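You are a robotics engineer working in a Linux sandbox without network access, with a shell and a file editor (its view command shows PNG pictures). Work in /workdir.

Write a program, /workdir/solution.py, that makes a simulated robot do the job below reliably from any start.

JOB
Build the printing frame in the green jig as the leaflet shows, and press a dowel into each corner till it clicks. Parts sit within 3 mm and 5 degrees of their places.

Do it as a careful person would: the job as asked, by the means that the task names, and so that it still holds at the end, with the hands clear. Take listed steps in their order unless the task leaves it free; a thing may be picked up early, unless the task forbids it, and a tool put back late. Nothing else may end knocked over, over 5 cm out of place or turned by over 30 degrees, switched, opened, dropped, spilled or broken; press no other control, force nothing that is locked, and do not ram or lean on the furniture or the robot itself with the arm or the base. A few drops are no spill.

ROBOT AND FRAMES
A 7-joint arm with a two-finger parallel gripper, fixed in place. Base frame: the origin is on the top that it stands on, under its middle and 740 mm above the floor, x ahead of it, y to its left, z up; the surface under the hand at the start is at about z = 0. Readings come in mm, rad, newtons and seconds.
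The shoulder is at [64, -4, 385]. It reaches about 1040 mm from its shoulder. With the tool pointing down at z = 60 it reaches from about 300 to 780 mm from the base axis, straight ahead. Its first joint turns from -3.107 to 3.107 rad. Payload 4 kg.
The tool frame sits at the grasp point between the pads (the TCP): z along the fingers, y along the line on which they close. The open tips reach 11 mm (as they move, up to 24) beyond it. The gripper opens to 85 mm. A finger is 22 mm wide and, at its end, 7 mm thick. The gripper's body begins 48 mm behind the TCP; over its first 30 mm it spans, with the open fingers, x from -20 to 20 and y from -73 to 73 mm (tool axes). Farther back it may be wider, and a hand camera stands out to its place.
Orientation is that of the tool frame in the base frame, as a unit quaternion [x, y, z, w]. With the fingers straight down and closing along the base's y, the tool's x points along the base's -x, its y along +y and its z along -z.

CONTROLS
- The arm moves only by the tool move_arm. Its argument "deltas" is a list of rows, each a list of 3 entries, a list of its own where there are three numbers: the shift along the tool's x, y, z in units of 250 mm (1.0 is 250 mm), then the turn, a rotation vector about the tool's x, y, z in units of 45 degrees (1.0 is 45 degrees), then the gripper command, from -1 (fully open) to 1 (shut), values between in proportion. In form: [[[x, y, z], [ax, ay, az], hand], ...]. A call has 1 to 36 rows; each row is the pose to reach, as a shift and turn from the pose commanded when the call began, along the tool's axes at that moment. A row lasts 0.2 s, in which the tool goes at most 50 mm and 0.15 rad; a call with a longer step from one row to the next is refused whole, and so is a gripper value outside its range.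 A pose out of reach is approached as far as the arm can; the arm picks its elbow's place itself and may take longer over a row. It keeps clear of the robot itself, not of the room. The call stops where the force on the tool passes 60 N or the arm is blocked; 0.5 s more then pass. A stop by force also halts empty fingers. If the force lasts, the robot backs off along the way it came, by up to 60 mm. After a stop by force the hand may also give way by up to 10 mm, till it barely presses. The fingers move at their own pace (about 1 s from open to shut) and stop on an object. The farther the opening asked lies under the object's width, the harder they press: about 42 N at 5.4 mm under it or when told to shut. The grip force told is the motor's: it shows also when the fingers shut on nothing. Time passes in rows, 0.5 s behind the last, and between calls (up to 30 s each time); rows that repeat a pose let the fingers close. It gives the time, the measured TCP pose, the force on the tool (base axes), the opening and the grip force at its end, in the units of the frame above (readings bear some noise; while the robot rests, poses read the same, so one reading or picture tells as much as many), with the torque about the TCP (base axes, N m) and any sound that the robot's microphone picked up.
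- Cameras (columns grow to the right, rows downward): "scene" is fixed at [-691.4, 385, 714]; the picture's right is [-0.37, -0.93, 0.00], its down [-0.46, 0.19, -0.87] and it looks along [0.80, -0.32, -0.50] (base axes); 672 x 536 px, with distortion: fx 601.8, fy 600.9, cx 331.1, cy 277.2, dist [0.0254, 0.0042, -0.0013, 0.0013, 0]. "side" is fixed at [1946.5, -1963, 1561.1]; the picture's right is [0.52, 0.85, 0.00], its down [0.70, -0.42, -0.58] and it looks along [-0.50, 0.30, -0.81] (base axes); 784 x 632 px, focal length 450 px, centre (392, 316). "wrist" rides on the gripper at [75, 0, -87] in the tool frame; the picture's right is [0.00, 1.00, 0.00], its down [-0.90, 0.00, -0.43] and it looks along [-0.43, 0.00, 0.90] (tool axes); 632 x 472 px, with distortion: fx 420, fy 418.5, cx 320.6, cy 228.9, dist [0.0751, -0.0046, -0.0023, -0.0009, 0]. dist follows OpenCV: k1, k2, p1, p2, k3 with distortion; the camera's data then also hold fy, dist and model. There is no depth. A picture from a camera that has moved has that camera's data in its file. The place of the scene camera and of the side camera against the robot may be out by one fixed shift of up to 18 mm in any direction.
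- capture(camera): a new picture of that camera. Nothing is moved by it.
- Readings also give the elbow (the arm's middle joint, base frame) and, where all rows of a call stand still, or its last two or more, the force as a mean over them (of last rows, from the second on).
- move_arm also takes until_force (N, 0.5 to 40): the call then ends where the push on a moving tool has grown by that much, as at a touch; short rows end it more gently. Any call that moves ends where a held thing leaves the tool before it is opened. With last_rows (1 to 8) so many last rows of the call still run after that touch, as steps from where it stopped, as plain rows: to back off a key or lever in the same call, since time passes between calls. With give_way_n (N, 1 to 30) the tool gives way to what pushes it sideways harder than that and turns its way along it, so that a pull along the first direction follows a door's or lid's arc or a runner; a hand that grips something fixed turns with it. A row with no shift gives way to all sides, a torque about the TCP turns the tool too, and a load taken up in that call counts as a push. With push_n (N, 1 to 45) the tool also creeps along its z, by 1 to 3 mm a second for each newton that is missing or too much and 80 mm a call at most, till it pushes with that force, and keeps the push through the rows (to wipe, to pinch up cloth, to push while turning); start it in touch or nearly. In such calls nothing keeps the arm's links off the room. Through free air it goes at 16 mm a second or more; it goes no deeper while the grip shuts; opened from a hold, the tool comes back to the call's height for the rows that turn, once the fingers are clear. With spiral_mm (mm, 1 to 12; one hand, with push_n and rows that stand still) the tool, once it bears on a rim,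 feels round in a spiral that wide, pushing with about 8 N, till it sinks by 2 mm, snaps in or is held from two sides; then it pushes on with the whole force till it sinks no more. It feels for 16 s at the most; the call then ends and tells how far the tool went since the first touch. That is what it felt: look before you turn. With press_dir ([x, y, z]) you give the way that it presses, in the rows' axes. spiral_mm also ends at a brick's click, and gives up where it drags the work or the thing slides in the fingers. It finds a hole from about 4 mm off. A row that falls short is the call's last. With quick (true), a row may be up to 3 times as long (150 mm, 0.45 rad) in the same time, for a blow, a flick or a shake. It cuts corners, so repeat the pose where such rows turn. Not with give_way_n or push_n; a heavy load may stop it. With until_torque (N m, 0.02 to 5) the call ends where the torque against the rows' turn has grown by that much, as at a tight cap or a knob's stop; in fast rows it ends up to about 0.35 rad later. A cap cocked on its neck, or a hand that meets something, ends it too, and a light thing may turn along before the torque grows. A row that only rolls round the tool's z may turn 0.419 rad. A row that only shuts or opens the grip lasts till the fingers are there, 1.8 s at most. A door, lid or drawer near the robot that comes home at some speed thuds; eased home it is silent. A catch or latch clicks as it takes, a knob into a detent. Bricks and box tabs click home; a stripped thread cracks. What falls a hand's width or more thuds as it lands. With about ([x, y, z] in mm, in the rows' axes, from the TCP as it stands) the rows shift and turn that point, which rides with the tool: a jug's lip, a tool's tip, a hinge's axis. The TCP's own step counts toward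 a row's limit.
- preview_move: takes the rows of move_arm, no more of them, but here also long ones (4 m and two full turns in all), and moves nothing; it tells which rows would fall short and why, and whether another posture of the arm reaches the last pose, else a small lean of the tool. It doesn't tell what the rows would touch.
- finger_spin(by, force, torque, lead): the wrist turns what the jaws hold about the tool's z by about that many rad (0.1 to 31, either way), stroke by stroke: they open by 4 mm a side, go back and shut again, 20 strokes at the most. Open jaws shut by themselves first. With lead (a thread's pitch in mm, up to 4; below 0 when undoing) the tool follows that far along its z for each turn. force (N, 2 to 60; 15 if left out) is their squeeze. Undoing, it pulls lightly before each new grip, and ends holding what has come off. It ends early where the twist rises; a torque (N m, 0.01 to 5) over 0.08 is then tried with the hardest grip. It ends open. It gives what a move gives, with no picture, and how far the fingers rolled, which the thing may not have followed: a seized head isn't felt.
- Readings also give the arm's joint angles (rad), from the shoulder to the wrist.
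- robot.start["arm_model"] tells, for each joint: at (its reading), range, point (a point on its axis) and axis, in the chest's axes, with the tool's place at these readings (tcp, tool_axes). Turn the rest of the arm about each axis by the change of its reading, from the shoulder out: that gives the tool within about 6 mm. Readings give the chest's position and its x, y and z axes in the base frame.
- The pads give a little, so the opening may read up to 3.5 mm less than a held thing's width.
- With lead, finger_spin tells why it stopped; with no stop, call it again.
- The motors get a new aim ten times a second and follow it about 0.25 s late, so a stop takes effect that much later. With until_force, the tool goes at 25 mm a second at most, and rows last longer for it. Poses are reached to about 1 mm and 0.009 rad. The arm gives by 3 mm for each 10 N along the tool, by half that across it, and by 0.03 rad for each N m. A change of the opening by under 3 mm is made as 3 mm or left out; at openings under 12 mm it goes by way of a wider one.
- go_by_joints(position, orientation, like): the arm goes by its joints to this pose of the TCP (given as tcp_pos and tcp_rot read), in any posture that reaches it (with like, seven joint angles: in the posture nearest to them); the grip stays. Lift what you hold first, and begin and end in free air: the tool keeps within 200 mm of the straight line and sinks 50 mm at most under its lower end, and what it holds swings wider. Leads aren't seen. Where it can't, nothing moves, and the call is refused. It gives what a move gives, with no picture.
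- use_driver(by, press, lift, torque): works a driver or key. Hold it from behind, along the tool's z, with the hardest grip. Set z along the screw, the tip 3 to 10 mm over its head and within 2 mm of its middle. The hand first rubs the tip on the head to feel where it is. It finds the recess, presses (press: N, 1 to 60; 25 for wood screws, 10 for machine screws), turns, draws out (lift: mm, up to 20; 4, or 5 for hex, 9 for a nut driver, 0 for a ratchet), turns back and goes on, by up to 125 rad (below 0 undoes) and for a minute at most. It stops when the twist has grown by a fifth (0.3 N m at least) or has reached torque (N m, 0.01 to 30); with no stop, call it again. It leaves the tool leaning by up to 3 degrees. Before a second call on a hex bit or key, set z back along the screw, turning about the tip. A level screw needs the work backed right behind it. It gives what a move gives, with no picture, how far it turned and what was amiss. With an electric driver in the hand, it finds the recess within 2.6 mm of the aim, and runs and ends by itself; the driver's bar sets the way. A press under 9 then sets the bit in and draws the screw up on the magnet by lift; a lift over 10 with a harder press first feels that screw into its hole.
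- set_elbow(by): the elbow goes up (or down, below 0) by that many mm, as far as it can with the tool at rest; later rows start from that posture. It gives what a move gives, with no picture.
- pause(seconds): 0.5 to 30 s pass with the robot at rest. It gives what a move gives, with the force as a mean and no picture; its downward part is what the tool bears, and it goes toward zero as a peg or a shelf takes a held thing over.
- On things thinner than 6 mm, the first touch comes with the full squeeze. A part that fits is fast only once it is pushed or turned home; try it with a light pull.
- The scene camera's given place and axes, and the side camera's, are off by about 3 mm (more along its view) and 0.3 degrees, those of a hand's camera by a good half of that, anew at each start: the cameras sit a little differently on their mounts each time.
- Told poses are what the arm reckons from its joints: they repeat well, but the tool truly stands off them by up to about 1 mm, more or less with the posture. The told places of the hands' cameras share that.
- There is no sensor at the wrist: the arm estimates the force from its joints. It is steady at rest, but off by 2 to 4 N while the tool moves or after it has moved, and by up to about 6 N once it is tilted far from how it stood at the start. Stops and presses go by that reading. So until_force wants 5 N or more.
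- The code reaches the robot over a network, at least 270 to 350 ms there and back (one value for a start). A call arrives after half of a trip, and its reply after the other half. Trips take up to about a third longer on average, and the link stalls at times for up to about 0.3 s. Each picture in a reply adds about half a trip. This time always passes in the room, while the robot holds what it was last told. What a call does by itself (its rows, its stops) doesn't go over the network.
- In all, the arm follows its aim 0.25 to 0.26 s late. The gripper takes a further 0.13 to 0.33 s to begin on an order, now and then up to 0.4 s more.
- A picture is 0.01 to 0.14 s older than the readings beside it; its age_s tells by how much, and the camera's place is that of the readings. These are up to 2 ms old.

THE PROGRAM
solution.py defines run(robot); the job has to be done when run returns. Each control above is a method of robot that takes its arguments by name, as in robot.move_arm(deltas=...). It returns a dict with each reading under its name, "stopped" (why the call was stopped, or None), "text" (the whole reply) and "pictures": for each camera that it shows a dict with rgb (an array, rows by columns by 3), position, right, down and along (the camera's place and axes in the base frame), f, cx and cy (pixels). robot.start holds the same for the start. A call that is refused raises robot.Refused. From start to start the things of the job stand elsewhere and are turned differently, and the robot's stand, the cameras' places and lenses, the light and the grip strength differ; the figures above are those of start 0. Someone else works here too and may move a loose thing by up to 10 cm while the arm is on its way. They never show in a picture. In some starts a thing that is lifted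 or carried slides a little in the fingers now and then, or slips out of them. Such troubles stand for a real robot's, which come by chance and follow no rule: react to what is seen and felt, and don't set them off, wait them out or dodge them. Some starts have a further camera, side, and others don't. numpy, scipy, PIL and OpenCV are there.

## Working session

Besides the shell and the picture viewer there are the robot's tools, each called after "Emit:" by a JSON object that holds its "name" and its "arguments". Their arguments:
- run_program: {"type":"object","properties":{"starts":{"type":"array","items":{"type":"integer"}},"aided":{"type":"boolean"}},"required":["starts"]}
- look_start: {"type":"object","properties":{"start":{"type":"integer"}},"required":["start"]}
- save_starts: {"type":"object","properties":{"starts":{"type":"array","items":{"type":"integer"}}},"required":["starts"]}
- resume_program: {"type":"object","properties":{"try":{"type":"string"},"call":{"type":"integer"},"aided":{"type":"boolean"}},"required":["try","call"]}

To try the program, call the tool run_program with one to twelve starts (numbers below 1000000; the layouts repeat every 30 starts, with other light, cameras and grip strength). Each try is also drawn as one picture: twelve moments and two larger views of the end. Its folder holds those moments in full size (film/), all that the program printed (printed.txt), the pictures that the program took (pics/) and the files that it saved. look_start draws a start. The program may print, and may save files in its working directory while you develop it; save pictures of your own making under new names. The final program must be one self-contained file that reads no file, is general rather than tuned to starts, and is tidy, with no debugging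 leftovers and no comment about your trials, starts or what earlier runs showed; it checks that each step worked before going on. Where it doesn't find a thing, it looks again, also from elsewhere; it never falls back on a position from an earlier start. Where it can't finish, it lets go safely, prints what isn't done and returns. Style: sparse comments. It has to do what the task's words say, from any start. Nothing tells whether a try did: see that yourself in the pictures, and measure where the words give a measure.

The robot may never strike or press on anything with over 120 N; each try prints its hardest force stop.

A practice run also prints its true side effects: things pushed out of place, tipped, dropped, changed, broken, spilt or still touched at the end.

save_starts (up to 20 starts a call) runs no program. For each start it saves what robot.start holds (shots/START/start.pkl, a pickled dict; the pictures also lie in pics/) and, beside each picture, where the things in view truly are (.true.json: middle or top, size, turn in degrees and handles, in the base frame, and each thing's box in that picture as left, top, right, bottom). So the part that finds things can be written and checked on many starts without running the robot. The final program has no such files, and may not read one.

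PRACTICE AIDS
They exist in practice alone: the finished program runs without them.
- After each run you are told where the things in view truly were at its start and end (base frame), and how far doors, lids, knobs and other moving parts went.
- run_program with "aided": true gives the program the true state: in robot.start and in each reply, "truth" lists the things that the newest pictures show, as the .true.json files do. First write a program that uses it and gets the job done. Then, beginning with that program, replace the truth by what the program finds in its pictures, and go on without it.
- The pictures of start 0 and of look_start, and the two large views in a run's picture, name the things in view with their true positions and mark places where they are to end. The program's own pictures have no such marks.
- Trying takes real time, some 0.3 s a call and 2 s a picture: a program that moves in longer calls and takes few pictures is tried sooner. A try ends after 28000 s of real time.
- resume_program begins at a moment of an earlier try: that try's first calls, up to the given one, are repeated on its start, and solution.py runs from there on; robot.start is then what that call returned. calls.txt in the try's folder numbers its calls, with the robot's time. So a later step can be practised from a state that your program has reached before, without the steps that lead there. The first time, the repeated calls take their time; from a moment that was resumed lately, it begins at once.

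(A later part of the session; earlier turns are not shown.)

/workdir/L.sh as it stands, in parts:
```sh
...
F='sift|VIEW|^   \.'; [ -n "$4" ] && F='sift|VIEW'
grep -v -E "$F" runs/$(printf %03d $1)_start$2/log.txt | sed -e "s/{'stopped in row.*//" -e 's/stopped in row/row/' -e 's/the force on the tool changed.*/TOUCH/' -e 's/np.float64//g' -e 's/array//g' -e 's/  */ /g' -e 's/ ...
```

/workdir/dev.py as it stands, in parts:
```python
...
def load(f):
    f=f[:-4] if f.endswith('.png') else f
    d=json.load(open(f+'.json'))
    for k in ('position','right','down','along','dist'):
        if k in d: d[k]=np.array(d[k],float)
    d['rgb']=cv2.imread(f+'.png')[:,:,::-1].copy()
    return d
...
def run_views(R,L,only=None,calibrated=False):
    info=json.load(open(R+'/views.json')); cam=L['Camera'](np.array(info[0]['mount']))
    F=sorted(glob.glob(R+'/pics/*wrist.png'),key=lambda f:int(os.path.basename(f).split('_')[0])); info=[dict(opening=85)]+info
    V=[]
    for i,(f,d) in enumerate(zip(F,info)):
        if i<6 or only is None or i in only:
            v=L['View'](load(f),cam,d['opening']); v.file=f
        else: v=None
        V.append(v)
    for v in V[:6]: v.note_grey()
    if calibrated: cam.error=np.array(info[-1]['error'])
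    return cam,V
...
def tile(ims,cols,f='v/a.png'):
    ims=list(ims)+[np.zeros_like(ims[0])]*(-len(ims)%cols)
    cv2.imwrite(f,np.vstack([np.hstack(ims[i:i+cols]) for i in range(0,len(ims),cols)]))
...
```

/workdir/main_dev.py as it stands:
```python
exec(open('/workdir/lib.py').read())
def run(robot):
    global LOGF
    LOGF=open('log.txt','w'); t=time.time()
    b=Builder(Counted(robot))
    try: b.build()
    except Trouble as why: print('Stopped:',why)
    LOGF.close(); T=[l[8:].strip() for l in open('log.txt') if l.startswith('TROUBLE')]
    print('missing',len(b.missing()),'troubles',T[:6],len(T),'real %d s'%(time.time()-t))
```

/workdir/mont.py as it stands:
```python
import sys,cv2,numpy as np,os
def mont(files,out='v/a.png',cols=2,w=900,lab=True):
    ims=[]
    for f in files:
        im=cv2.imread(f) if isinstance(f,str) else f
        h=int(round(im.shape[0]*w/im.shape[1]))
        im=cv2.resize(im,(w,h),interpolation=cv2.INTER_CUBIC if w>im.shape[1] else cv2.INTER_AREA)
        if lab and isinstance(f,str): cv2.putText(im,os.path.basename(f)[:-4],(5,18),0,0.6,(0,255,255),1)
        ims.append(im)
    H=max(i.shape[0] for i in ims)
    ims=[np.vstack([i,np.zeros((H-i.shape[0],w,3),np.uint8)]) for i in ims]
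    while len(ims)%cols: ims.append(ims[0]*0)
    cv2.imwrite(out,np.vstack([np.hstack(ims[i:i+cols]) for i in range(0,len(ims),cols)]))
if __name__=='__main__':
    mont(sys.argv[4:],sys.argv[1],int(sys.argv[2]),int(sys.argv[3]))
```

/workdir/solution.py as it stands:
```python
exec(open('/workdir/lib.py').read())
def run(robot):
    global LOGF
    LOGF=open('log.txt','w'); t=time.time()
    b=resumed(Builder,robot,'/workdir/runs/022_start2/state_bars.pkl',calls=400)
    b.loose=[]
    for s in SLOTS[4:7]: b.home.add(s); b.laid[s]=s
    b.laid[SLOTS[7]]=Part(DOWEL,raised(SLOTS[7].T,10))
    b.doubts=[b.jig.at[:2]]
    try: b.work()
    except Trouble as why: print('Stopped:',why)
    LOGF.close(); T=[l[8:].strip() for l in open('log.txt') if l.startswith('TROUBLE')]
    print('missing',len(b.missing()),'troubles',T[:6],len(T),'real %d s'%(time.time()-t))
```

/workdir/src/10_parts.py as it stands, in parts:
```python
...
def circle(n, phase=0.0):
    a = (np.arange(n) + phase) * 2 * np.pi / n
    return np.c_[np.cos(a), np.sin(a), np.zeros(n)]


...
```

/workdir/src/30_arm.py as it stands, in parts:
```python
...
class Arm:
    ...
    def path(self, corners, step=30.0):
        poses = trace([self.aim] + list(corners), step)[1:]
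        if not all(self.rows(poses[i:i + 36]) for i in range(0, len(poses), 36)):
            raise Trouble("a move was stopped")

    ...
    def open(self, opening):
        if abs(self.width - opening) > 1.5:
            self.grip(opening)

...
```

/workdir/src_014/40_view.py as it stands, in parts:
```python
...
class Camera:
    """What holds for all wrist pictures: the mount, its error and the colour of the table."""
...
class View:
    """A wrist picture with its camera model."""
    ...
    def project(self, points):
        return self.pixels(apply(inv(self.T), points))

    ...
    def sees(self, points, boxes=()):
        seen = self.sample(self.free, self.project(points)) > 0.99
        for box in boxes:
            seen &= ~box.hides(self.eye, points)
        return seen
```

View /workdir/v/a.png

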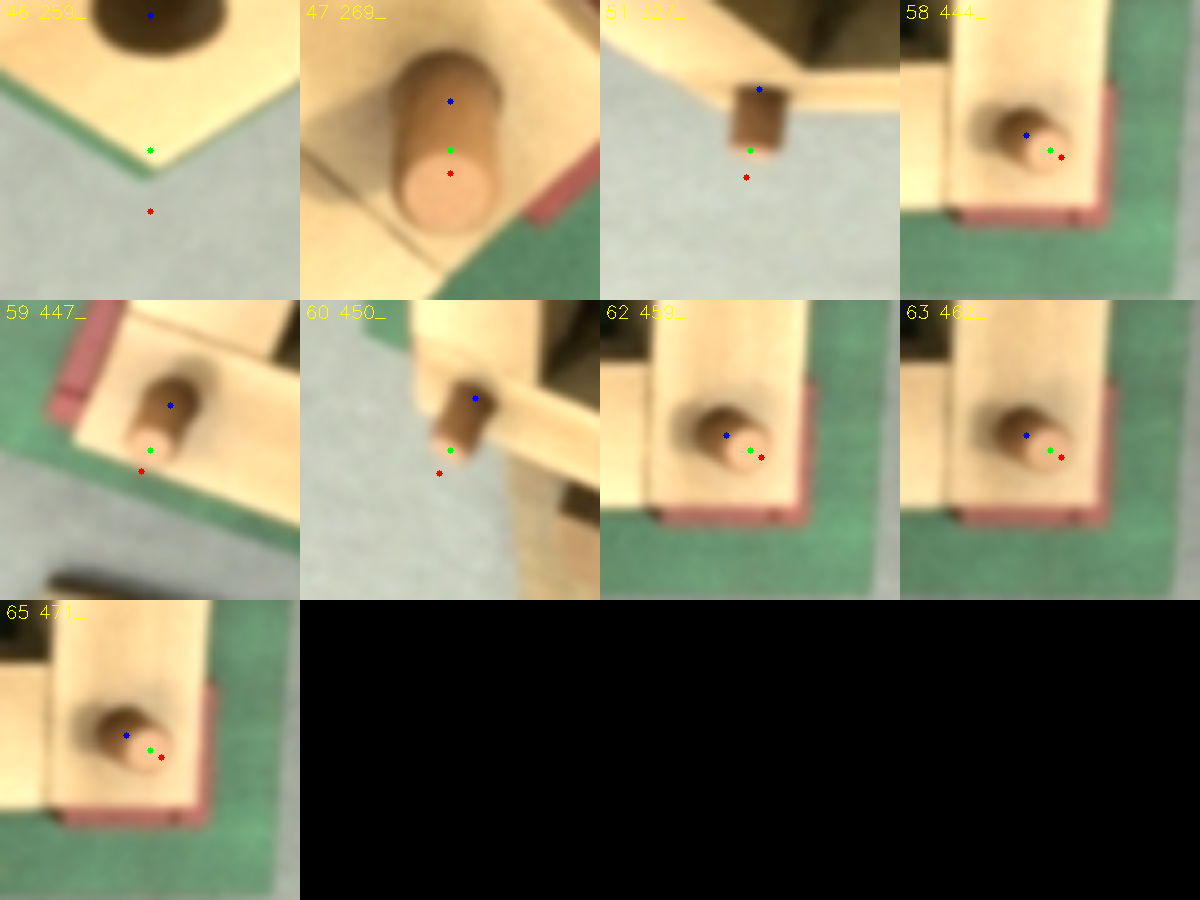

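```bash
cd /workdir; ls runs/023_start2/pics | head -30; cat > t13.py <<'EOF'
exec(open('lib.py').read()); from dev import *
L=globals(); R='runs/023_start2'
info=json.load(open(R+'/views.json')); cam=Camera(np.array(info[0]['mount'])); cam.error=np.array(info[-1]['error'])
F=sorted(glob.glob(R+'/pics/*wrist.png'),key=lambda f:int(os.path.basename(f).split('_')[0]))
ims=[]
for f in F:
    v=View(load(f),cam,85); p=np.array([[470.5,-182.5,57.5],[470.5,-182.5,45],[470.5,-182.5,63]])
    if v.sees(p,STAND).all():
        uv=v.project(p); s=5
        im=cv2.getRectSubPix(np.clip(v.raw*1.25,0,255).astype(np.uint8)[...,::-1].copy(),(60,60),tuple(map(float,uv[0])))
        im=cv2.resize(im,None,fx=s,fy=s,interpolation=cv2.INTER_CUBIC)
        for q,c in zip(uv,[(0,255,0),(255,0,0),(0,0,255)]):
            cv2.circle(im,tuple(np.round((q-uv[0]+30)*s).astype(int)),3,c,-1)
        cv2.putText(im,os.path.basename(f)[:4],(5,18),0,0.6,(0,255,255),1); ims.append(im)
tile(ims[-4:],4)
EOF
python3 t13.py
```

```text
443_wrist.json
443_wrist.png
447_wrist.json
447_wrist.png
460_wrist.json
460_wrist.png
464_wrist.json
464_wrist.png
476_wrist.json
476_wrist.png
481_wrist.json
481_wrist.png
493_wrist.json
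493_wrist.png
```

View /workdir/v/a.png

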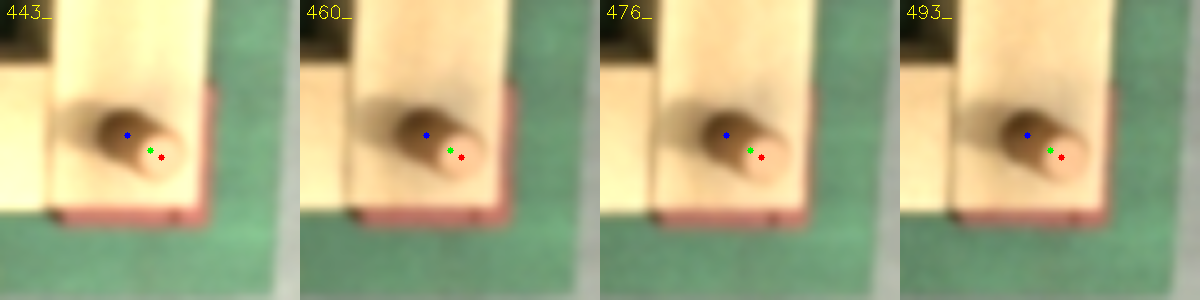

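```bash
cd /workdir; cp main_dev.py solution.py
```

```text
(no output)
```

Emit:
{"name": "run_program", "arguments": {"starts": [36,37,38,39,40,41,43,44,45,47]}}

```text
start 36: the program ran to its end; ended at 1139 s after 519 calls; force stops 0; side effects: none; picture: runs/024_start36/film.png
truly, at the start (base frame, mm): frame jig middle [325.0, 290.0, 16.0], turned 0.0 degrees; long frame bar middle [-12.0, 417.0, 18.0], turned -69.0 degrees; short frame bar middle [609.0, 315.0, 18.0], turned 94.0 degrees; long frame bar middle [84.0, 322.0, 18.0], turned 90.0 degrees; short frame bar middle [692.0, 301.0, 18.0], turned 88.0 degrees; beech dowel middle [578.0, 176.0, 5.0], turned -83.0 degrees; beech dowel middle [524.0, 257.0, 8.0], turned 117.0 degrees; beech dowel middle [522.0, 283.0, 5.0], turned -171.0 degrees; beech dowel middle [543.0, 389.0, 11.0], turned -5.0 degrees; frame leaflet middle [379.0, 582.0, 133.0], turned -5.0 degrees; dowel board middle [629.0, 303.0, 9.0], turned -2.0 degrees
truly, at the end (base frame, mm): frame jig middle [325.0, 290.0, 16.0], turned 0.0 degrees; long frame bar middle [325.0, 377.0, 33.0], turned 180.0 degrees; short frame bar middle [189.0, 291.0, 33.0], turned 90.0 degrees; long frame bar middle [325.0, 204.0, 33.0], turned 0.0 degrees; short frame bar middle [461.0, 290.0, 33.0], turned 90.0 degrees; beech dowel middle [461.0, 203.0, 40.0], turned -171.0 degrees; beech dowel middle [189.0, 377.0, 41.0], turned -108.0 degrees; beech dowel middle [189.0, 205.0, 41.0], turned -118.0 degrees; beech dowel middle [506.0, 391.0, 5.0], turned 179.0 degrees; dowel board middle [637.0, 304.0, 9.0], turned -2.0 degrees; frame leaflet middle [379.0, 582.0, 133.0], turned -5.0 degrees
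Stopped: the dowel is not where it was
missing 1 troubles ['the fingers did not close on the dowel', 'the dowel is not where it was', 'the dowel is not where it was', 'the dowel is not where it was', 'the dowel is not where it was', 'the dowel is not where it was'] 14 real 1082 s

start 37: the program ran to its end; ended at 688 s after 318 calls; force stops 0; side effects: none; picture: runs/024_start37/film.png
truly, at the start (base frame, mm): frame jig middle [139.0, 408.0, 16.0], turned -30.0 degrees; long frame bar middle [-165.0, 249.0, 18.0], turned 129.0 degrees; short frame bar middle [279.0, 776.0, 18.0], turned 14.0 degrees; long frame bar middle [-114.0, 291.0, 18.0], turned 129.0 degrees; short frame bar middle [431.0, 623.0, 18.0], turned 131.0 degrees; beech dowel middle [318.0, 487.0, 5.0], turned -142.0 degrees; beech dowel middle [369.0, 503.0, 5.0], turned 132.0 degrees; frame leaflet middle [-94.0, 663.0, 133.0], turned 45.0 degrees; long bar board middle [-139.0, 270.0, 3.0], turned 39.0 degrees
truly, at the end (base frame, mm): frame jig middle [139.0, 408.0, 16.0], turned -30.0 degrees; long frame bar middle [96.0, 334.0, 33.0], turned 150.0 degrees; short frame bar middle [21.0, 476.0, 33.0], turned -120.0 degrees; long frame bar middle [182.0, 483.0, 33.0], turned 150.0 degrees; short frame bar middle [257.0, 341.0, 33.0], turned -120.0 degrees; beech dowel middle [-22.0, 401.0, 41.0], turned 6.0 degrees; beech dowel middle [300.0, 416.0, 41.0], turned -127.0 degrees; beech dowel middle [214.0, 267.0, 41.0], turned 90.0 degrees; beech dowel middle [64.0, 550.0, 40.0], turned -72.0 degrees; long bar board middle [-139.0, 270.0, 3.0], turned 39.0 degrees; frame leaflet middle [-94.0, 663.0, 133.0], turned 45.0 degrees
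truly, parts that move: brown mailer front wall turns from 90 (shut) to 0 (open) degrees: 0 at the start, 0 to 0 on the way, 0 at the end
missing 0 troubles ['there is no way for the arm', 'the short bar is not where it was'] 2 real 774 s

start 38: the program ran to its end; ended at 756 s after 363 calls; force stops 0; side effects: none; picture: runs/024_start38/film.png
truly, at the start (base frame, mm): frame jig middle [375.0, 240.0, 16.0], turned 0.0 degrees; long frame bar middle [65.0, 313.0, 18.0], turned 91.0 degrees; short frame bar middle [676.0, 235.0, 18.0], turned 90.0 degrees; long frame bar middle [131.0, 314.0, 18.0], turned 91.0 degrees; short frame bar middle [724.0, 199.0, 18.0], turned -91.0 degrees; beech dowel middle [559.0, 325.0, 5.0], turned -15.0 degrees; beech dowel middle [673.0, 111.0, 9.0], turned -61.0 degrees; beech dowel middle [637.0, 127.0, 11.0], turned -39.0 degrees; beech dowel middle [775.0, 329.0, 8.0], turned 52.0 degrees; dowel board middle [675.0, 235.0, 9.0], turned 0.0 degrees; frame leaflet middle [411.0, 510.0, 133.0], turned -1.0 degrees
truly, at the end (base frame, mm): frame jig middle [375.0, 240.0, 16.0], turned 0.0 degrees; long frame bar middle [375.0, 327.0, 33.0], turned 0.0 degrees; short frame bar middle [240.0, 241.0, 33.0], turned 90.0 degrees; long frame bar middle [375.0, 155.0, 33.0], turned 0.0 degrees; short frame bar middle [511.0, 241.0, 33.0], turned -90.0 degrees; beech dowel middle [511.0, 155.0, 41.0], turned 14.0 degrees; beech dowel middle [240.0, 327.0, 41.0], turned -9.0 degrees; beech dowel middle [239.0, 155.0, 41.0], turned 81.0 degrees; beech dowel middle [511.0, 327.0, 40.0], turned -64.0 degrees; frame leaflet middle [411.0, 510.0, 133.0], turned -1.0 degrees; dowel board middle [676.0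, 235.0, 9.0], turned 0.0 degrees; long bar board middle [98.0, 314.0, 3.0], turned 1.0 degrees
missing 0 troubles [] 0 real 828 s

start 39: the program ran to its end; ended at 741 s after 372 calls; force stops 0; side effects: none; picture: runs/024_start39/film.png
truly, at the start (base frame, mm): frame jig middle [435.0, -25.0, 16.0], turned -45.0 degrees; long frame bar middle [222.0, 252.0, 18.0], turned 35.0 degrees; short frame bar middle [645.0, -250.0, 18.0], turned 41.0 degrees; long frame bar middle [260.0, 198.0, 18.0], turned 35.0 degrees; short frame bar middle [686.0, -297.0, 18.0], turned 41.0 degrees; beech dowel middle [601.0, -140.0, 5.0], turned -20.0 degrees; beech dowel middle [554.0, -280.0, 11.0], turned -73.0 degrees; beech dowel middle [505.0, -306.0, 5.0], turned 38.0 degrees; beech dowel middle [642.0, -110.0, 5.0], turned 99.0 degrees; dowel board middle [644.0, -250.0, 9.0], turned -49.0 degrees
truly, at the end (base frame, mm): frame jig middle [435.0, -25.0, 16.0], turned -45.0 degrees; long frame bar middle [374.0, -86.0, 33.0], turned -45.0 degrees; short frame bar middle [531.0, -122.0, 33.0], turned 45.0 degrees; long frame bar middle [496.0, 35.0, 33.0], turned -45.0 degrees; short frame bar middle [339.0, 70.0, 33.0], turned -135.0 degrees; beech dowel middle [470.0, -183.0, 41.0], turned -144.0 degrees; beech dowel middle [278.0, 10.0, 41.0], turned 77.0 degrees; beech dowel middle [592.0, -61.0, 41.0], turned -104.0 degrees; beech dowel middle [400.0, 131.0, 41.0], turned -22.0 degrees; frame leaflet middle [680.0, 128.0, 133.0], turned -41.0 degrees; dowel board middle [644.0, -250.0, 9.0], turned -49.0 degrees
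truly, parts that move: brown mailer left inner wall turns from 90 (shut) to 0 (open) degrees: 0 at the start, 0 to 0 on the way, 0 at the end; brown mailer left outer wall turns from 90 (shut) to 0 (open) degrees: -0 at the start, -0 to -0 on the way, -0 at the end; brown mailer left front ear turns from 90 (shut) to 0 (open) degrees: -0 at the start, -0 to -0 on the way, -0 at the end; brown mailer front wall turns from 90 (shut) to 0 (open) degrees: 0 at the start, 0 to 0 on the way, 0 at the end; brown mailer right inner wall turns from 90 (shut) to 0 (open) degrees: 0 at the start, 0 to 0 on the way, 0 at the end; brown mailer right front ear turns from 90 (shut) to 0 (open) degrees: -0 at the start, -0 to -0 on the way, -0 at the end; brown mailer right outer wall turns from 90 (shut) to 0 (open) degrees: -0 at the start, -0 to -0 on the way, -0 at the end
missing 0 troubles [] 0 real 835 s

start 40: the program ran to its end; ended at 850 s after 424 calls; force stops 0; side effects: none; picture: runs/024_start40/film.png
truly, at the start (base frame, mm): frame jig middle [325.0, 178.0, 16.0], turned -82.0 degrees; long frame bar middle [-14.0, 315.0, 18.0], turned 94.0 degrees; short frame bar middle [619.0, 235.0, 18.0], turned 91.0 degrees; long frame bar middle [52.0, 319.0, 18.0], turned 94.0 degrees; short frame bar middle [681.0, 236.0, 18.0], turned 91.0 degrees; beech dowel middle [724.0, 115.0, 5.0], turned 174.0 degrees; beech dowel middle [552.0, 379.0, 5.0], turned -72.0 degrees; beech dowel middle [487.0, 173.0, 5.0], turned -178.0 degrees; beech dowel middle [579.0, 76.0, 5.0], turned -99.0 degrees; dowel board middle [618.0, 235.0, 9.0], turned 1.0 degrees
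truly, at the end (base frame, mm): frame jig middle [325.0, 178.0, 16.0], turned -82.0 degrees; long frame bar middle [239.0, 166.0, 33.0], turned 98.0 degrees; short frame bar middle [343.0, 43.0, 33.0], turned -172.0 degrees; long frame bar middle [410.0, 190.0, 33.0], turned 98.0 degrees; short frame bar middle [306.0, 313.0, 33.0], turned -172.0 degrees; beech dowel middle [392.0, 325.0, 41.0], turned 168.0 degrees; beech dowel middle [257.0, 31.0, 41.0], turned 36.0 degrees; beech dowel middle [221.0, 301.0, 40.0], turned 145.0 degrees; beech dowel middle [428.0, 55.0, 41.0], turned 169.0 degrees; long bar board middle [19.0, 317.0, 3.0], turned 4.0 degrees
truly, parts that move: brown mailer front wall turns from 90 (shut) to 0 (open) degrees: 0 at the start, 0 to 0 on the way, 0 at the end; brown mailer left front ear turns from 90 (shut) to 0 (open) degrees: -0 at the start, -0 to -0 on the way, -0 at the end; brown mailer right front ear turns from 90 (shut) to 0 (open) degrees: -0 at the start, -0 to -0 on the way, -0 at the end
missing 0 troubles ['the fingers did not close on the short bar', 'no grip reaches the dowel', 'the dowel does not stand where it was set'] 3 real 953 s

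start 41: the program ran to its end; ended at 758 s after 391 calls; force stops 0; side effects: none; picture: runs/024_start41/film.png
truly, at the start (base frame, mm): frame jig middle [304.0, 241.0, 16.0], turned -93.0 degrees; long frame bar middle [15.0, 343.0, 18.0], turned 95.0 degrees; short frame bar middle [632.0, 288.0, 18.0], turned 90.0 degrees; long frame bar middle [80.0, 348.0, 18.0], turned 95.0 degrees; short frame bar middle [728.0, 313.0, 17.0], turned -104.0 degrees; beech dowel middle [528.0, 416.0, 5.0], turned 93.0 degrees; beech dowel middle [586.0, 201.0, 11.0], turned 2.0 degrees; beech dowel middle [530.0, 259.0, 8.0], turned -119.0 degrees; beech dowel middle [593.0, 296.0, 11.0], turned -35.0 degrees; frame leaflet middle [379.0, 552.0, 133.0], turned -4.0 degrees; dowel board middle [631.0, 288.0, 9.0], turned 0.0 degrees
truly, at the end (base frame, mm): frame jig middle [304.0, 241.0, 16.0], turned -93.0 degrees; long frame bar middle [218.0, 245.0, 33.0], turned 87.0 degrees; short frame bar middle [297.0, 106.0, 33.0], turned 177.0 degrees; long frame bar middle [390.0, 237.0, 33.0], turned 87.0 degrees; short frame bar middle [310.0, 377.0, 33.0], turned -3.0 degrees; beech dowel middle [211.0, 110.0, 41.0], turned 54.0 degrees; beech dowel middle [224.0, 381.0, 40.0], turned 149.0 degrees; beech dowel middle [383.0, 101.0, 41.0], turned 171.0 degrees; beech dowel middle [397.0, 373.0, 41.0], turned 150.0 degrees; frame leaflet middle [379.0, 552.0, 133.0], turned -4.0 degrees; dowel board middle [631.0, 288.0, 9.0], turned 0.0 degrees; long bar board middle [48.0, 345.0, 3.0], turned 5.0 degrees
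missing 0 troubles ['no grip reaches a dowel'] 1 real 889 s

start 43: the program ran to its end; ended at 771 s after 379 calls; force stops 0; side effects: none; picture: runs/024_start43/film.png
truly, at the start (base frame, mm): frame jig middle [333.0, 219.0, 16.0], turned -97.0 degrees; long frame bar middle [-11.0, 351.0, 18.0], turned 89.0 degrees; short frame bar middle [596.0, 180.0, 18.0], turned 96.0 degrees; long frame bar middle [55.0, 350.0, 18.0], turned 89.0 degrees; short frame bar middle [719.0, 289.0, 18.0], turned -108.0 degrees; beech dowel middle [666.0, 144.0, 5.0], turned 71.0 degrees; beech dowel middle [535.0, 160.0, 5.0], turned -74.0 degrees; beech dowel middle [639.0, 419.0, 5.0], turned -45.0 degrees; beech dowel middle [544.0, 406.0, 9.0], turned 115.0 degrees; frame leaflet middle [391.0, 558.0, 133.0], turned -1.0 degrees; long bar board middle [22.0, 350.0, 3.0], turned -1.0 degrees
truly, at the end (base frame, mm): frame jig middle [333.0, 219.0, 16.0], turned -97.0 degrees; long frame bar middle [248.0, 229.0, 33.0], turned 83.0 degrees; short frame bar middle [316.0, 84.0, 33.0], turned 173.0 degrees; long frame bar middle [419.0, 208.0, 33.0], turned 83.0 degrees; short frame bar middle [350.0, 353.0, 33.0], turned -7.0 degrees; beech dowel middle [436.0, 343.0, 41.0], turned 68.0 degrees; beech dowel middle [402.0, 73.0, 41.0], turned -99.0 degrees; beech dowel middle [265.0, 364.0, 40.0], turned 7.0 degrees; beech dowel middle [231.0, 94.0, 41.0], turned 74.0 degrees; dowel board middle [625.0, 285.0, 9.0], turned 0.0 degrees; frame leaflet middle [391.0, 558.0, 133.0], turned -1.0 degrees; long bar board middle [22.0, 350.0, 3.0], turned -1.0 degrees
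missing 0 troubles ['the short bar slipped out of the fingers'] 1 real 870 s

start 44: the program ran to its end; ended at 936 s after 437 calls; force stops 0; side effects: none; picture: runs/024_start44/film.png
truly, at the start (base frame, mm): frame jig middle [325.0, 290.0, 16.0], turned 0.0 degrees; long frame bar middle [-22.0, 359.0, 18.0], turned 91.0 degrees; short frame bar middle [636.0, 300.0, 18.0], turned 84.0 degrees; long frame bar middle [44.0, 360.0, 18.0], turned 91.0 degrees; short frame bar middle [704.0, 311.0, 18.0], turned 83.0 degrees; beech dowel middle [531.0, 314.0, 5.0], turned 173.0 degrees; beech dowel middle [510.0, 382.0, 5.0], turned 163.0 degrees; beech dowel middle [603.0, 328.0, 11.0], turned -56.0 degrees; beech dowel middle [556.0, 409.0, 11.0], turned -87.0 degrees; frame leaflet middle [420.0, 580.0, 133.0], turned 1.0 degrees; long bar board middle [11.0, 359.0, 3.0], turned 1.0 degrees; dowel board middle [635.0, 301.0, 9.0], turned -6.0 degrees
truly, at the end (base frame, mm): frame jig middle [320.0, 292.0, 16.0], turned 2.0 degrees; long frame bar middle [318.0, 379.0, 33.0], turned 2.0 degrees; short frame bar middle [184.0, 289.0, 33.0], turned 92.0 degrees; long frame bar middle [323.0, 207.0, 33.0], turned 2.0 degrees; short frame bar middle [456.0, 296.0, 33.0], turned 92.0 degrees; beech dowel middle [182.0, 375.0, 41.0], turned -53.0 degrees; beech dowel middle [454.0, 382.0, 40.0], turned -139.0 degrees; beech dowel middle [458.0, 210.0, 41.0], turned 101.0 degrees; beech dowel middle [187.0, 203.0, 41.0], turned 14.0 degrees; frame leaflet middle [420.0, 580.0, 133.0], turned 1.0 degrees; dowel board middle [635.0, 301.0, 9.0], turned -6.0 degrees; long bar board middle [11.0, 359.0, 3.0], turned 1.0 degrees
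missing 0 troubles ['the fingers did not close on the dowel', 'no grip reaches the dowel', 'no grip reaches the dowel'] 3 real 965 s

start 45: the program ran to its end; ended at 843 s after 416 calls; force stops 1, the hardest at 60 N; side effects: none; picture: runs/024_start45/film.png
truly, at the start (base frame, mm): frame jig middle [435.0, -25.0, 16.0], turned -45.0 degrees; long frame bar middle [230.0, 252.0, 18.0], turned 52.0 degrees; short frame bar middle [644.0, -241.0, 18.0], turned 45.0 degrees; long frame bar middle [282.0, 211.0, 18.0], turned 52.0 degrees; short frame bar middle [688.0, -285.0, 18.0], turned 45.0 degrees; beech dowel middle [527.0, -211.0, 5.0], turned 148.0 degrees; beech dowel middle [619.0, -217.0, 11.0], turned -29.0 degrees; beech dowel middle [660.0, -103.0, 11.0], turned -50.0 degrees; frame leaflet middle [679.0, 118.0, 133.0], turned -38.0 degrees; long bar board middle [256.0, 232.0, 3.0], turned -38.0 degrees
truly, at the end (base frame, mm): frame jig middle [435.0, -25.0, 16.0], turned -45.0 degrees; long frame bar middle [374.0, -86.0, 33.0], turned -45.0 degrees; short frame bar middle [532.0, -121.0, 33.0], turned 45.0 degrees; long frame bar middle [496.0, 36.0, 33.0], turned -45.0 degrees; short frame bar middle [339.0, 71.0, 33.0], turned -135.0 degrees; beech dowel middle [593.0, -60.0, 41.0], turned 101.0 degrees; beech dowel middle [470.0, -181.0, 41.0], turned 144.0 degrees; beech dowel middle [278.0, 10.0, 40.0], turned 35.0 degrees; beech dowel middle [400.0, 132.0, 41.0], turned -37.0 degrees; frame leaflet middle [679.0, 118.0, 133.0], turned -38.0 degrees; dowel board middle [644.0, -240.0, 9.0], turned -45.0 degrees
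truly, parts that move: brown mailer front wall turns from 90 (shut) to 0 (open) degrees: 0 at the start, 0 to 0 on the way, 0 at the end
missing 0 troubles ['the dowel slipped out of the fingers', 'the dowel did not go into its hole'] 2 real 932 s

start 47: the program ran to its end; ended at 735 s after 357 calls; force stops 0; side effects: none; picture: runs/024_start47/film.png
truly, at the start (base frame, mm): frame jig middle [379.0, 223.0, 16.0], turned -89.0 degrees; long frame bar middle [-7.0, 365.0, 18.0], turned 97.0 degrees; short frame bar middle [627.0, 334.0, 18.0], turned 89.0 degrees; long frame bar middle [51.0, 481.0, 18.0], turned -93.0 degrees; short frame bar middle [689.0, 333.0, 18.0], turned 89.0 degrees; beech dowel middle [595.0, 378.0, 11.0], turned 85.0 degrees; beech dowel middle [612.0, 215.0, 10.0], turned -118.0 degrees; beech dowel middle [592.0, 267.0, 11.0], turned 16.0 degrees; beech dowel middle [745.0, 320.0, 5.0], turned -151.0 degrees; dowel board middle [626.0, 334.0, 9.0], turned -1.0 degrees; frame leaflet middle [342.0, 593.0, 133.0], turned -1.0 degrees
truly, at the end (base frame, mm): frame jig middle [379.0, 223.0, 16.0], turned -89.0 degrees; long frame bar middle [465.0, 224.0, 33.0], turned -89.0 degrees; short frame bar middle [381.0, 86.0, 33.0], turned 1.0 degrees; long frame bar middle [293.0, 221.0, 33.0], turned -89.0 degrees; short frame bar middle [377.0, 358.0, 33.0], turned -179.0 degrees; beech dowel middle [295.0, 85.0, 42.0], turned -85.0 degrees; beech dowel middle [467.0, 88.0, 41.0], turned 79.0 degrees; beech dowel middle [463.0, 360.0, 41.0], turned 127.0 degrees; beech dowel middle [290.0, 357.0, 40.0], turned 180.0 degrees; dowel board middle [626.0, 335.0, 9.0], turned -1.0 degrees; frame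 leaflet middle [342.0, 593.0, 133.0], turned -1.0 degrees
missing 0 troubles ['the dowel slipped out of the fingers'] 1 real 824 s
```

```bash
cd /workdir; echo 47; grep -E "press touch|pushed|centre|match|TROUBLE" runs/024_start47/log.txt | sed -e 's/  */ /g'; grep -B12 -A3 -E "^pushed" runs/024_start47/log.txt | sed -e "s/{'stopped in row.*//" -e 's/  */ /g' | cut -c1-130 | head -20; echo; echo 36; grep -E "^(=====|TROUBLE|choose|hover fit|touch at|loose dowel|upright|rack fit)" runs/024_start36/log.txt | sed -e 's/np.float64//g' -e 's/array//g' -e 's/  */ /g' | cut -c1-150 | awk '/===== dowel/{f=1} f' | head -90
```

```text
47
match [-0.25 -0.95 -0. ]
press touch [-1.15 -0.16 0. ] [1.58 0.88 8. ] [-0.3 -0.9 1.5]
pushed True -0.40 [-2.6 -0.6 22.3]
TROUBLE the dowel slipped out of the fingers
match [-2.05 0.06 -0. ]
press touch [-1.46 0.23 0. ] [0.96 0.25 7.94] [-1.6 0.5 0.7]
pushed True 1.14 [-1.4 -0.8 9.9]
match [ 0.33 0.57 -0. ]
press touch [-0.09 -1.08 0. ] [0.7 0.82 8.2 ] [-0.5 -1.1 1. ]
pushed True -1.10 [-0.8 0.2 21.5]
match [-1.1 -1.18 -0. ]
press touch [-0.13 -1.45 0. ] [0.73 0.38 7.7 ] [-0.6 0.2 2. ]
pushed True -1.30 [-4.9 -1.3 23.9]
VIEW 44 [468.98 88.11 151.32] axis [-0. -0. -1.] w 0.00
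sight hole 0.86 139 [1.2 0.04 0.85] [-0.05 -0.21 -0.06]
sight dowel [(np.float64(0.9), array([-2.11, -4.15, -2.71])), (np.float64(0.9), array([-1.16, -2.08, 2.31])), (np.float64(0.91), a
 . 335.80 [467.1 88. 103.3] [-0. -0. -1.] F [-1.2 -1.7 -2.1] w 0.00 
 . 338.10 [467.8 87.4 90.2] [ 0. 0. -1.] F [-0.4 -1.1 2.3] w 0.00 stopped in row 7: the force on the tool changed by as much as wa
 . 339.80 [469.1 88.7 89.7] [ 0. 0. -1.] F [-0.3 -0.9 1.5] w 0.00 stopped in row 4: the force on the tool changed by as much as wa
press touch [-1.15 -0.16 0. ] [1.58 0.88 8. ] [-0.3 -0.9 1.5]
 . 341.90 [469.3 88.5 88. ] [ 0.01 0. -1. ] F [-1.9 -1.1 11.5] w 0.00 
 . 343.70 [469.5 88.7 86.5] [ 0.01 0. -1. ] F [-2.7 -1.9 16.8] w 0.00 
 . 345.60 [469.5 88.5 86. ] [ 0.01 0.01 -1. ] F [-2.4 -1.4 22.7] w 0.00 
 . 347.40 [469.7 88.7 85.3] [ 0.01 0.01 -1. ] F [-3.5 -1.2 27.1] w 0.00 
 . 349.20 [468.4 88.3 81.3] [ 0.01 0.01 -1. ] F [-2.6 -0.6 22.3] w 0.00 {'heard': 'snap'}
pushed True -0.40 [-2.6 -0.6 22.3]
 . 350.70 [467.9 88.1 88.1] [ 0.01 0. -1. ] F [-1.5 -0.5 -3.3] w 0.00 
 . 352.30 [468.3 87.9 150.5] [ 0. 0.01 -1. ] F [-3.3 -1.6 -1.9] w 0.00 
 . 354.60 [468.6 88.2 150.1] [ 0. -0. -1.] F [-1.4 -2.3 -0.8] w 85.00 
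--
 . 457.50 [312.7 77.3 151.3] [-0.65 0.27 -0.71] F [-2.4 -0.1 -4.6] w 0.00 
 . 460.20 [268.8 41.4 151.3] [-0.54 -0.08 -0.84] F [-1.6 -0.9 -2.9] w 0.00 
 . 462.90 [299.5 86.6 151.7] [-0.12 -0.07 -0.99] F [-3. -3. -0.5] w 0.00 

36
===== dowel [([-136. , -86. , 40.5]), ([-136. , 86. , 40.5]), ([136. , -86. , 40.5]), ([136. , 86. , 40.5])]
choose [522.02 284.07 5. ] None
choose [525.01 255.73 5. ] None
choose [577.77 175.63 5. ] None
choose [522.02 284.07 5. ] None
choose [525.01 255.73 5. ] None
choose [577.77 175.63 5. ] None
choose [522.02 284.07 5. ] None
choose [525.01 255.73 5. ] None
choose [577.77 175.63 5. ] None
choose [522.02 284.07 5. ] None
choose [525.01 255.73 5. ] None
choose [577.77 175.63 5. ] None
choose [522.02 284.07 5. ] ((8.5), (7.2), 34.0, (52.420201433256686), ([ 4.96, -0. , 23.78]), ([ 0.49, -0.1 , -0.87]), 2)
hover fit 0.96 0.96 [523.04 284.23 5. ] [ 1.02 0.16 -0. ] [-0.06 -0.01 -0.05]
touch at True [ 0.21 0.31 -0.37] 2.56
TROUBLE the fingers did not close on the dowel
rack fit ((0.8127853881278538), ([571.77, 306.88, 0.25]))
loose dowel [577.77 175.63 5. ] [ 6.67 89.97 0.41]
loose dowel [529.8 249.54 5. ] [-148.2 89.97 178.91]
loose dowel [531.51 266.04 5. ] [114.37 90. 0.17]
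loose dowel [191.06 192.21 45.88] [173.75 48.66 5.47]
rack fit ((0.9918032786885246), ([571.2 , 306.88, 0.39]))
upright [([529.98, 266.89, 16.73])]
loose dowel [191.06 192.21 45.88] [173.75 48.66 5.47]
loose dowel [577.64 176.23 5. ] [ 6.73 89.96 -0.01]
loose dowel [528.5 249.13 5. ] [-147.11 89.99 -179.98]
loose dowel [504.93 392.02 5. ] [ -90.36 89.98 -179.89]
loose dowel [530.79 265.49 5.01] [ -65.27 89.99 -179.82]
===== dowel [([-136. , -86. , 40.5]), ([-136. , 86. , 40.5]), ([136. , -86. , 40.5]), ([136. , 86. , 40.5])]
choose [191.06 192.21 45.88] ((2.8), (0.5), 10.0, (26.0), ([-0.51, -0. , 26.69]), ([-0.03, -0.06, -1. ]), 4)
hover fit 0.25 0.06 [191.49 191. 43.6 ] [ 0.43 -1.21 -2.27] [-0.66 2.29 -1.35]
TROUBLE the dowel is not where it was
rack fit ((0.8333333333333334), ([571.99, 307.3 , 0.01]))
loose dowel [577.64 176.23 5. ] [ 6.73 89.96 -0.01]
loose dowel [504.93 392.02 5. ] [ -90.36 89.98 -179.89]
loose dowel [529.74 250.05 5. ] [-148.13 89.98 178.85]
loose dowel [531.66 266.78 5. ] [ -65.77 90. -180. ]
loose dowel [577.64 176.23 5. ] [ 6.73 89.96 -0.01]
loose dowel [504.93 392.02 5. ] [ -90.36 89.98 -179.89]
loose dowel [529.74 250.05 5. ] [-148.13 89.98 178.85]
loose dowel [531.66 266.78 5. ] [ -65.77 90. -180. ]
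===== dowel [([-136. , -86. , 40.5]), ([-136. , 86. , 40.5]), ([136. , -86. , 40.5]), ([136. , 86. , 40.5])]
choose [504.93 392.02 5. ] None
choose [531.66 266.78 5. ] None
choose [529.74 250.05 5. ] None
choose [577.64 176.23 5. ] None
choose [504.93 392.02 5. ] None
choose [531.66 266.78 5. ] None
choose [529.74 250.05 5. ] None
choose [577.64 176.23 5. ] None
choose [504.93 392.02 5. ] None
choose [531.66 266.78 5. ] None
choose [529.74 250.05 5. ] None
choose [577.64 176.23 5. ] None
choose [504.93 392.02 5. ] None
choose [531.66 266.78 5. ] None
choose [529.74 250.05 5. ] None
choose [577.64 176.23 5. ] None
choose [504.93 392.02 5. ] ((3.7), (1.4), 34.0, (49.0), ([ 8. , 0. , 18.18]), ([-0., -0., -1.]), 4)
hover fit 0.44 0.00 [506.51 391.88 5.01] [ 1.58 -0.14 0.01] [ 0.01 -0. -0.64]
TROUBLE the dowel is not where it was
rack fit ((0.8378378378378378), ([572. , 307.02, -0.07]))
loose dowel [577.64 176.23 5. ] [ 6.73 89.96 -0.01]
loose dowel [504.93 392.02 5. ] [ -90.36 89.98 -179.89]
loose dowel [529.74 249.79 5. ] [-147.4 89.98 179.01]
loose dowel [531.56 266.53 5. ] [ -65.07 90. -180. ]
rack fit ((0.9772727272727273), ([572.25, 307.45, 0.68]))
upright [([529.6 , 273.06, 16.23])]
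loose dowel [578.67 176.16 5. ] [ 7.09 89.99 0.02]
loose dowel [506.5 392.23 5. ] [-91.43 89.99 180. ]
loose dowel [529.41 249.32 5. ] [-147.18 90. 179.9 ]
loose dowel [531.69 266.12 5. ] [ -65.4 90. -179.7]
===== dowel [([-136. , -86. , 40.5]), ([-136. , 86. , 40.5]), ([136. , -86. , 40.5]), ([136. , 86. , 40.5])]
choose [531.69 266.12 5. ] None
choose [529.41 249.32 5. ] None
choose [578.67 176.16 5. ] None
choose [506.5 392.23 5. ] None
choose [531.69 266.12 5. ] None
choose [529.41 249.32 5. ] None
choose [578.67 176.16 5. ] None
choose [506.5 392.23 5. ] None
choose [531.69 266.12 5. ] None
choose [529.41 249.32 5. ] None
choose [578.67 176.16 5. ] None
choose [506.5 392.23 5. ] None
choose [531.69 266.12 5. ] None
choose [529.41 249.32 5. ] None
choose [578.67 176.16 5. ] None
choose [506.5 392.23 5. ] None
```

```bash
cd /workdir; cat > pic.sh <<'EOF'
#!/bin/bash
# usage: pic.sh run start cols width view...
R=runs/$(printf %03d $1)_start$2; F=($(ls $R/pics/*wrist.png | sort -t/ -k4 -n)); c=$3; w=$4; shift 4
python3 mont.py v/a.png $c $w $(for i in "$@"; do echo ${F[$i]}; done)
EOF
cat > G.sh <<'EOF'
#!/bin/bash
# usage: G.sh run start regex
grep -n -E "$3" runs/$(printf %03d $1)_start$2/log.txt | sed -e "s/{'stopped in row.*//" -e 's/stopped in row/row/' -e 's/the force on the tool changed.*/TOUCH/' -e "s/{'stops so far[^}]*}//" -e 's/np.float64//g' -e 's/array//g' -e 's/  */ /g' -e 's/\[ /[/g' -e 's/ \]/]/g' | cut -c1-${W:-150}
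EOF
chmod +x pic.sh G.sh; ./G.sh 24 36 "^(VIEW|TROUBLE|hover|touch at)" | awk -F: '$1>500' | head -24; ./G.sh 24 36 "." | grep -B8 "did not close"
```

```text
531:VIEW 11 [84.24 378.33 122.05] axis [-0.01 -0. -1.] w 46.40
532:hover fit 0.87 0.93 [84.44 323.23 18.21] [0.25 1.15 -2.93] [0.16 0.03 -0.04]
535:VIEW 12 [84.54 379.44 119.84] axis [-0.01 -0. -1.] w 46.40
536:hover fit 0.93 0.93 [84.32 323.27 17.95] [-0.12 0.04 -0.26] [-0.01 -0.01 -0.01]
542:VIEW 13 [84.24 479.3 119.] axis [-0.01 -0. -1.] w 28.10
547:VIEW 14 [381.33 204.25 134.07] axis [0. 0.01 -1.] w 28.10
550:VIEW 15 [381.27 203.89 71.42] axis [-0. 0.01 -1.] w 28.10
555:VIEW 16 [381.73 205.05 71.39] axis [0. 0.01 -1.] w 28.10
561:VIEW 17 [381.43 204.7 53.91] axis [0. -0. -1.] w 28.10
571:VIEW 18 [322.9 243.9 329.25] axis [-0. 0.28 -0.96] w 85.20
579:VIEW 19 [-32.96 469.19 119.81] axis [0. 0.01 -1.] w 46.40
580:hover fit 0.98 1.00 [-12.05 417.42 18.1] [0.88 0.43 -0.57] [-0.01 -0.01 -0.]
586:VIEW 20 [-31.61 470.04 119.15] axis [-0. 0. -1.] w 28.10
590:VIEW 21 [379.7 375.47 129.91] axis [0.09 0.02 -1.] w 28.10
593:VIEW 22 [381.08 376.39 134.12] axis [0.01 0.01 -1.] w 28.10
596:VIEW 23 [381.19 376.47 71.01] axis [0.01 0.01 -1.] w 28.10
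601:VIEW 24 [381.27 376.62 54.51] axis [0.01 0.01 -1.] w 28.10
610:VIEW 25 [326.7 337.62 328.9] axis [0. -0.28 -0.96] w 84.80
622:VIEW 26 [607.07 343.88 119.34] axis [-0.01 -0. -1.] w 46.00
623:hover fit 1.00 1.00 [608.93 315.22 18.57] [0.36 -0.58 -0.1] [0.14 0.44 0.04]
629:VIEW 27 [607.89 342.68 119.89] axis [-0.01 -0. -1.] w 28.10
633:VIEW 28 [189.39 319.49 137.36] axis [-0.02 -0. -1.] w 28.10
636:VIEW 29 [188.86 319.47 85.97] axis [-0.02 -0. -1.] w 28.10
641:VIEW 30 [190.02 319.38 84.79] axis [-0.01 0.01 -1.] w 28.10
762: . 314.50 [515.8 286.3 60.2] [0.49 -0.1 -0.87] F [1.4 3. -0.2] w 52.40 
763: . 316.00 [515.7 285.7 45.1] [0.49 -0.1 -0.87] F [1.4 3.4 -0.9] w 52.40 
764: . 317.50 [516. 285.9 31.5] [0.49 -0.1 -0.87] F [1.1 4. -2.1] w 52.40 
765: . 319.70 [515.7 286.3 27.6] [0.49 -0.1 -0.87] F [0.9 4. -0.4] w 52.40 row 7: TOUCH
766: . 321.60 [515.8 286. 27.7] [0.49 -0.1 -0.87] F [0.9 3.6 0.4] w 52.40 row 5: TOUCH
767:touch at True [0.21 0.31 -0.37] 2.56
768: . 322.60 [515.5 285.7 29.6] [0.49 -0.1 -0.87] F [1.1 4.9 -2.1] w 52.40 
769: . 324.80 [515. 289.4 34.] [0.49 -0.09 -0.87] F [-1.8 8.4 5.4] w 0.00 
770:TROUBLE the fingers did not close on the dowel
```

```bash
cd /workdir; ./G.sh 24 36 "^(VIEW|TROUBLE|hover|touch at)" | awk -F: '$1>740' | cut -c1-70| head -22
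```

```text
760:VIEW 43 [514.38 285.77 107.88] axis [0.49 -0.1 -0.87] w 52.40
761:hover fit 0.96 0.96 [523.04 284.23 5.] [1.02 0.16 -0.] [-0.06 -0.0
767:touch at True [0.21 0.31 -0.37] 2.56
770:TROUBLE the fingers did not close on the dowel
778:VIEW 44 [322.61 243.49 328.55] axis [-0. 0.28 -0.96] w 85.20
807:VIEW 45 [495.6 246.36 300.88] axis [0.11 0.26 -0.96] w 85.20
827:VIEW 46 [566.37 200.66 160.84] axis [-0.24 0.41 -0.88] w 85.20
854:VIEW 47 [193.22 198.48 153.] axis [-0.03 -0.06 -1.] w 45.20
855:hover fit 0.25 0.06 [191.49 191. 43.6] [0.43 -1.21 -2.27] [-0.66 2
856:TROUBLE the dowel is not where it was
861:VIEW 48 [326.83 337.92 328.7] axis [-0. -0.28 -0.96] w 85.20
895:VIEW 49 [227.95 231.03 301.18] axis [-0.2 -0.2 -0.96] w 85.20
923:VIEW 50 [512.77 392.17 103.67] axis [-0. 0. -1.] w 49.20
924:hover fit 0.44 0.00 [506.51 391.88 5.01] [1.58 -0.14 0.01] [0.01 -
925:TROUBLE the dowel is not where it was
931:VIEW 51 [326.68 338.72 328.51] axis [0. -0.28 -0.96] w 85.20
963:VIEW 52 [529.35 347.86 300.95] axis [-0.11 0.26 -0.96] w 85.20
976:VIEW 53 [586.34 187.5 141.79] axis [-0.36 0.52 -0.77] w 85.20
1010:VIEW 54 [527.85 275.38 106.85] axis [-0.11 0.24 -0.97] w 45.20
1011:hover fit 0.75 0.74 [531.06 267.9 11.04] [-0.63 1.78 6.04] [-19.2
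1017:VIEW 55 [528.71 275.07 109.56] axis [0.15 -0.33 -0.93] w 45.20
1018:hover fit 0.66 0.62 [531.51 265.88 11.89] [0.45 -2.02 0.85] [0.04
```

```bash
cd /workdir; ./pic.sh 24 36 3 500 43 45 50 52 54 55
```

```text
(no output)
```

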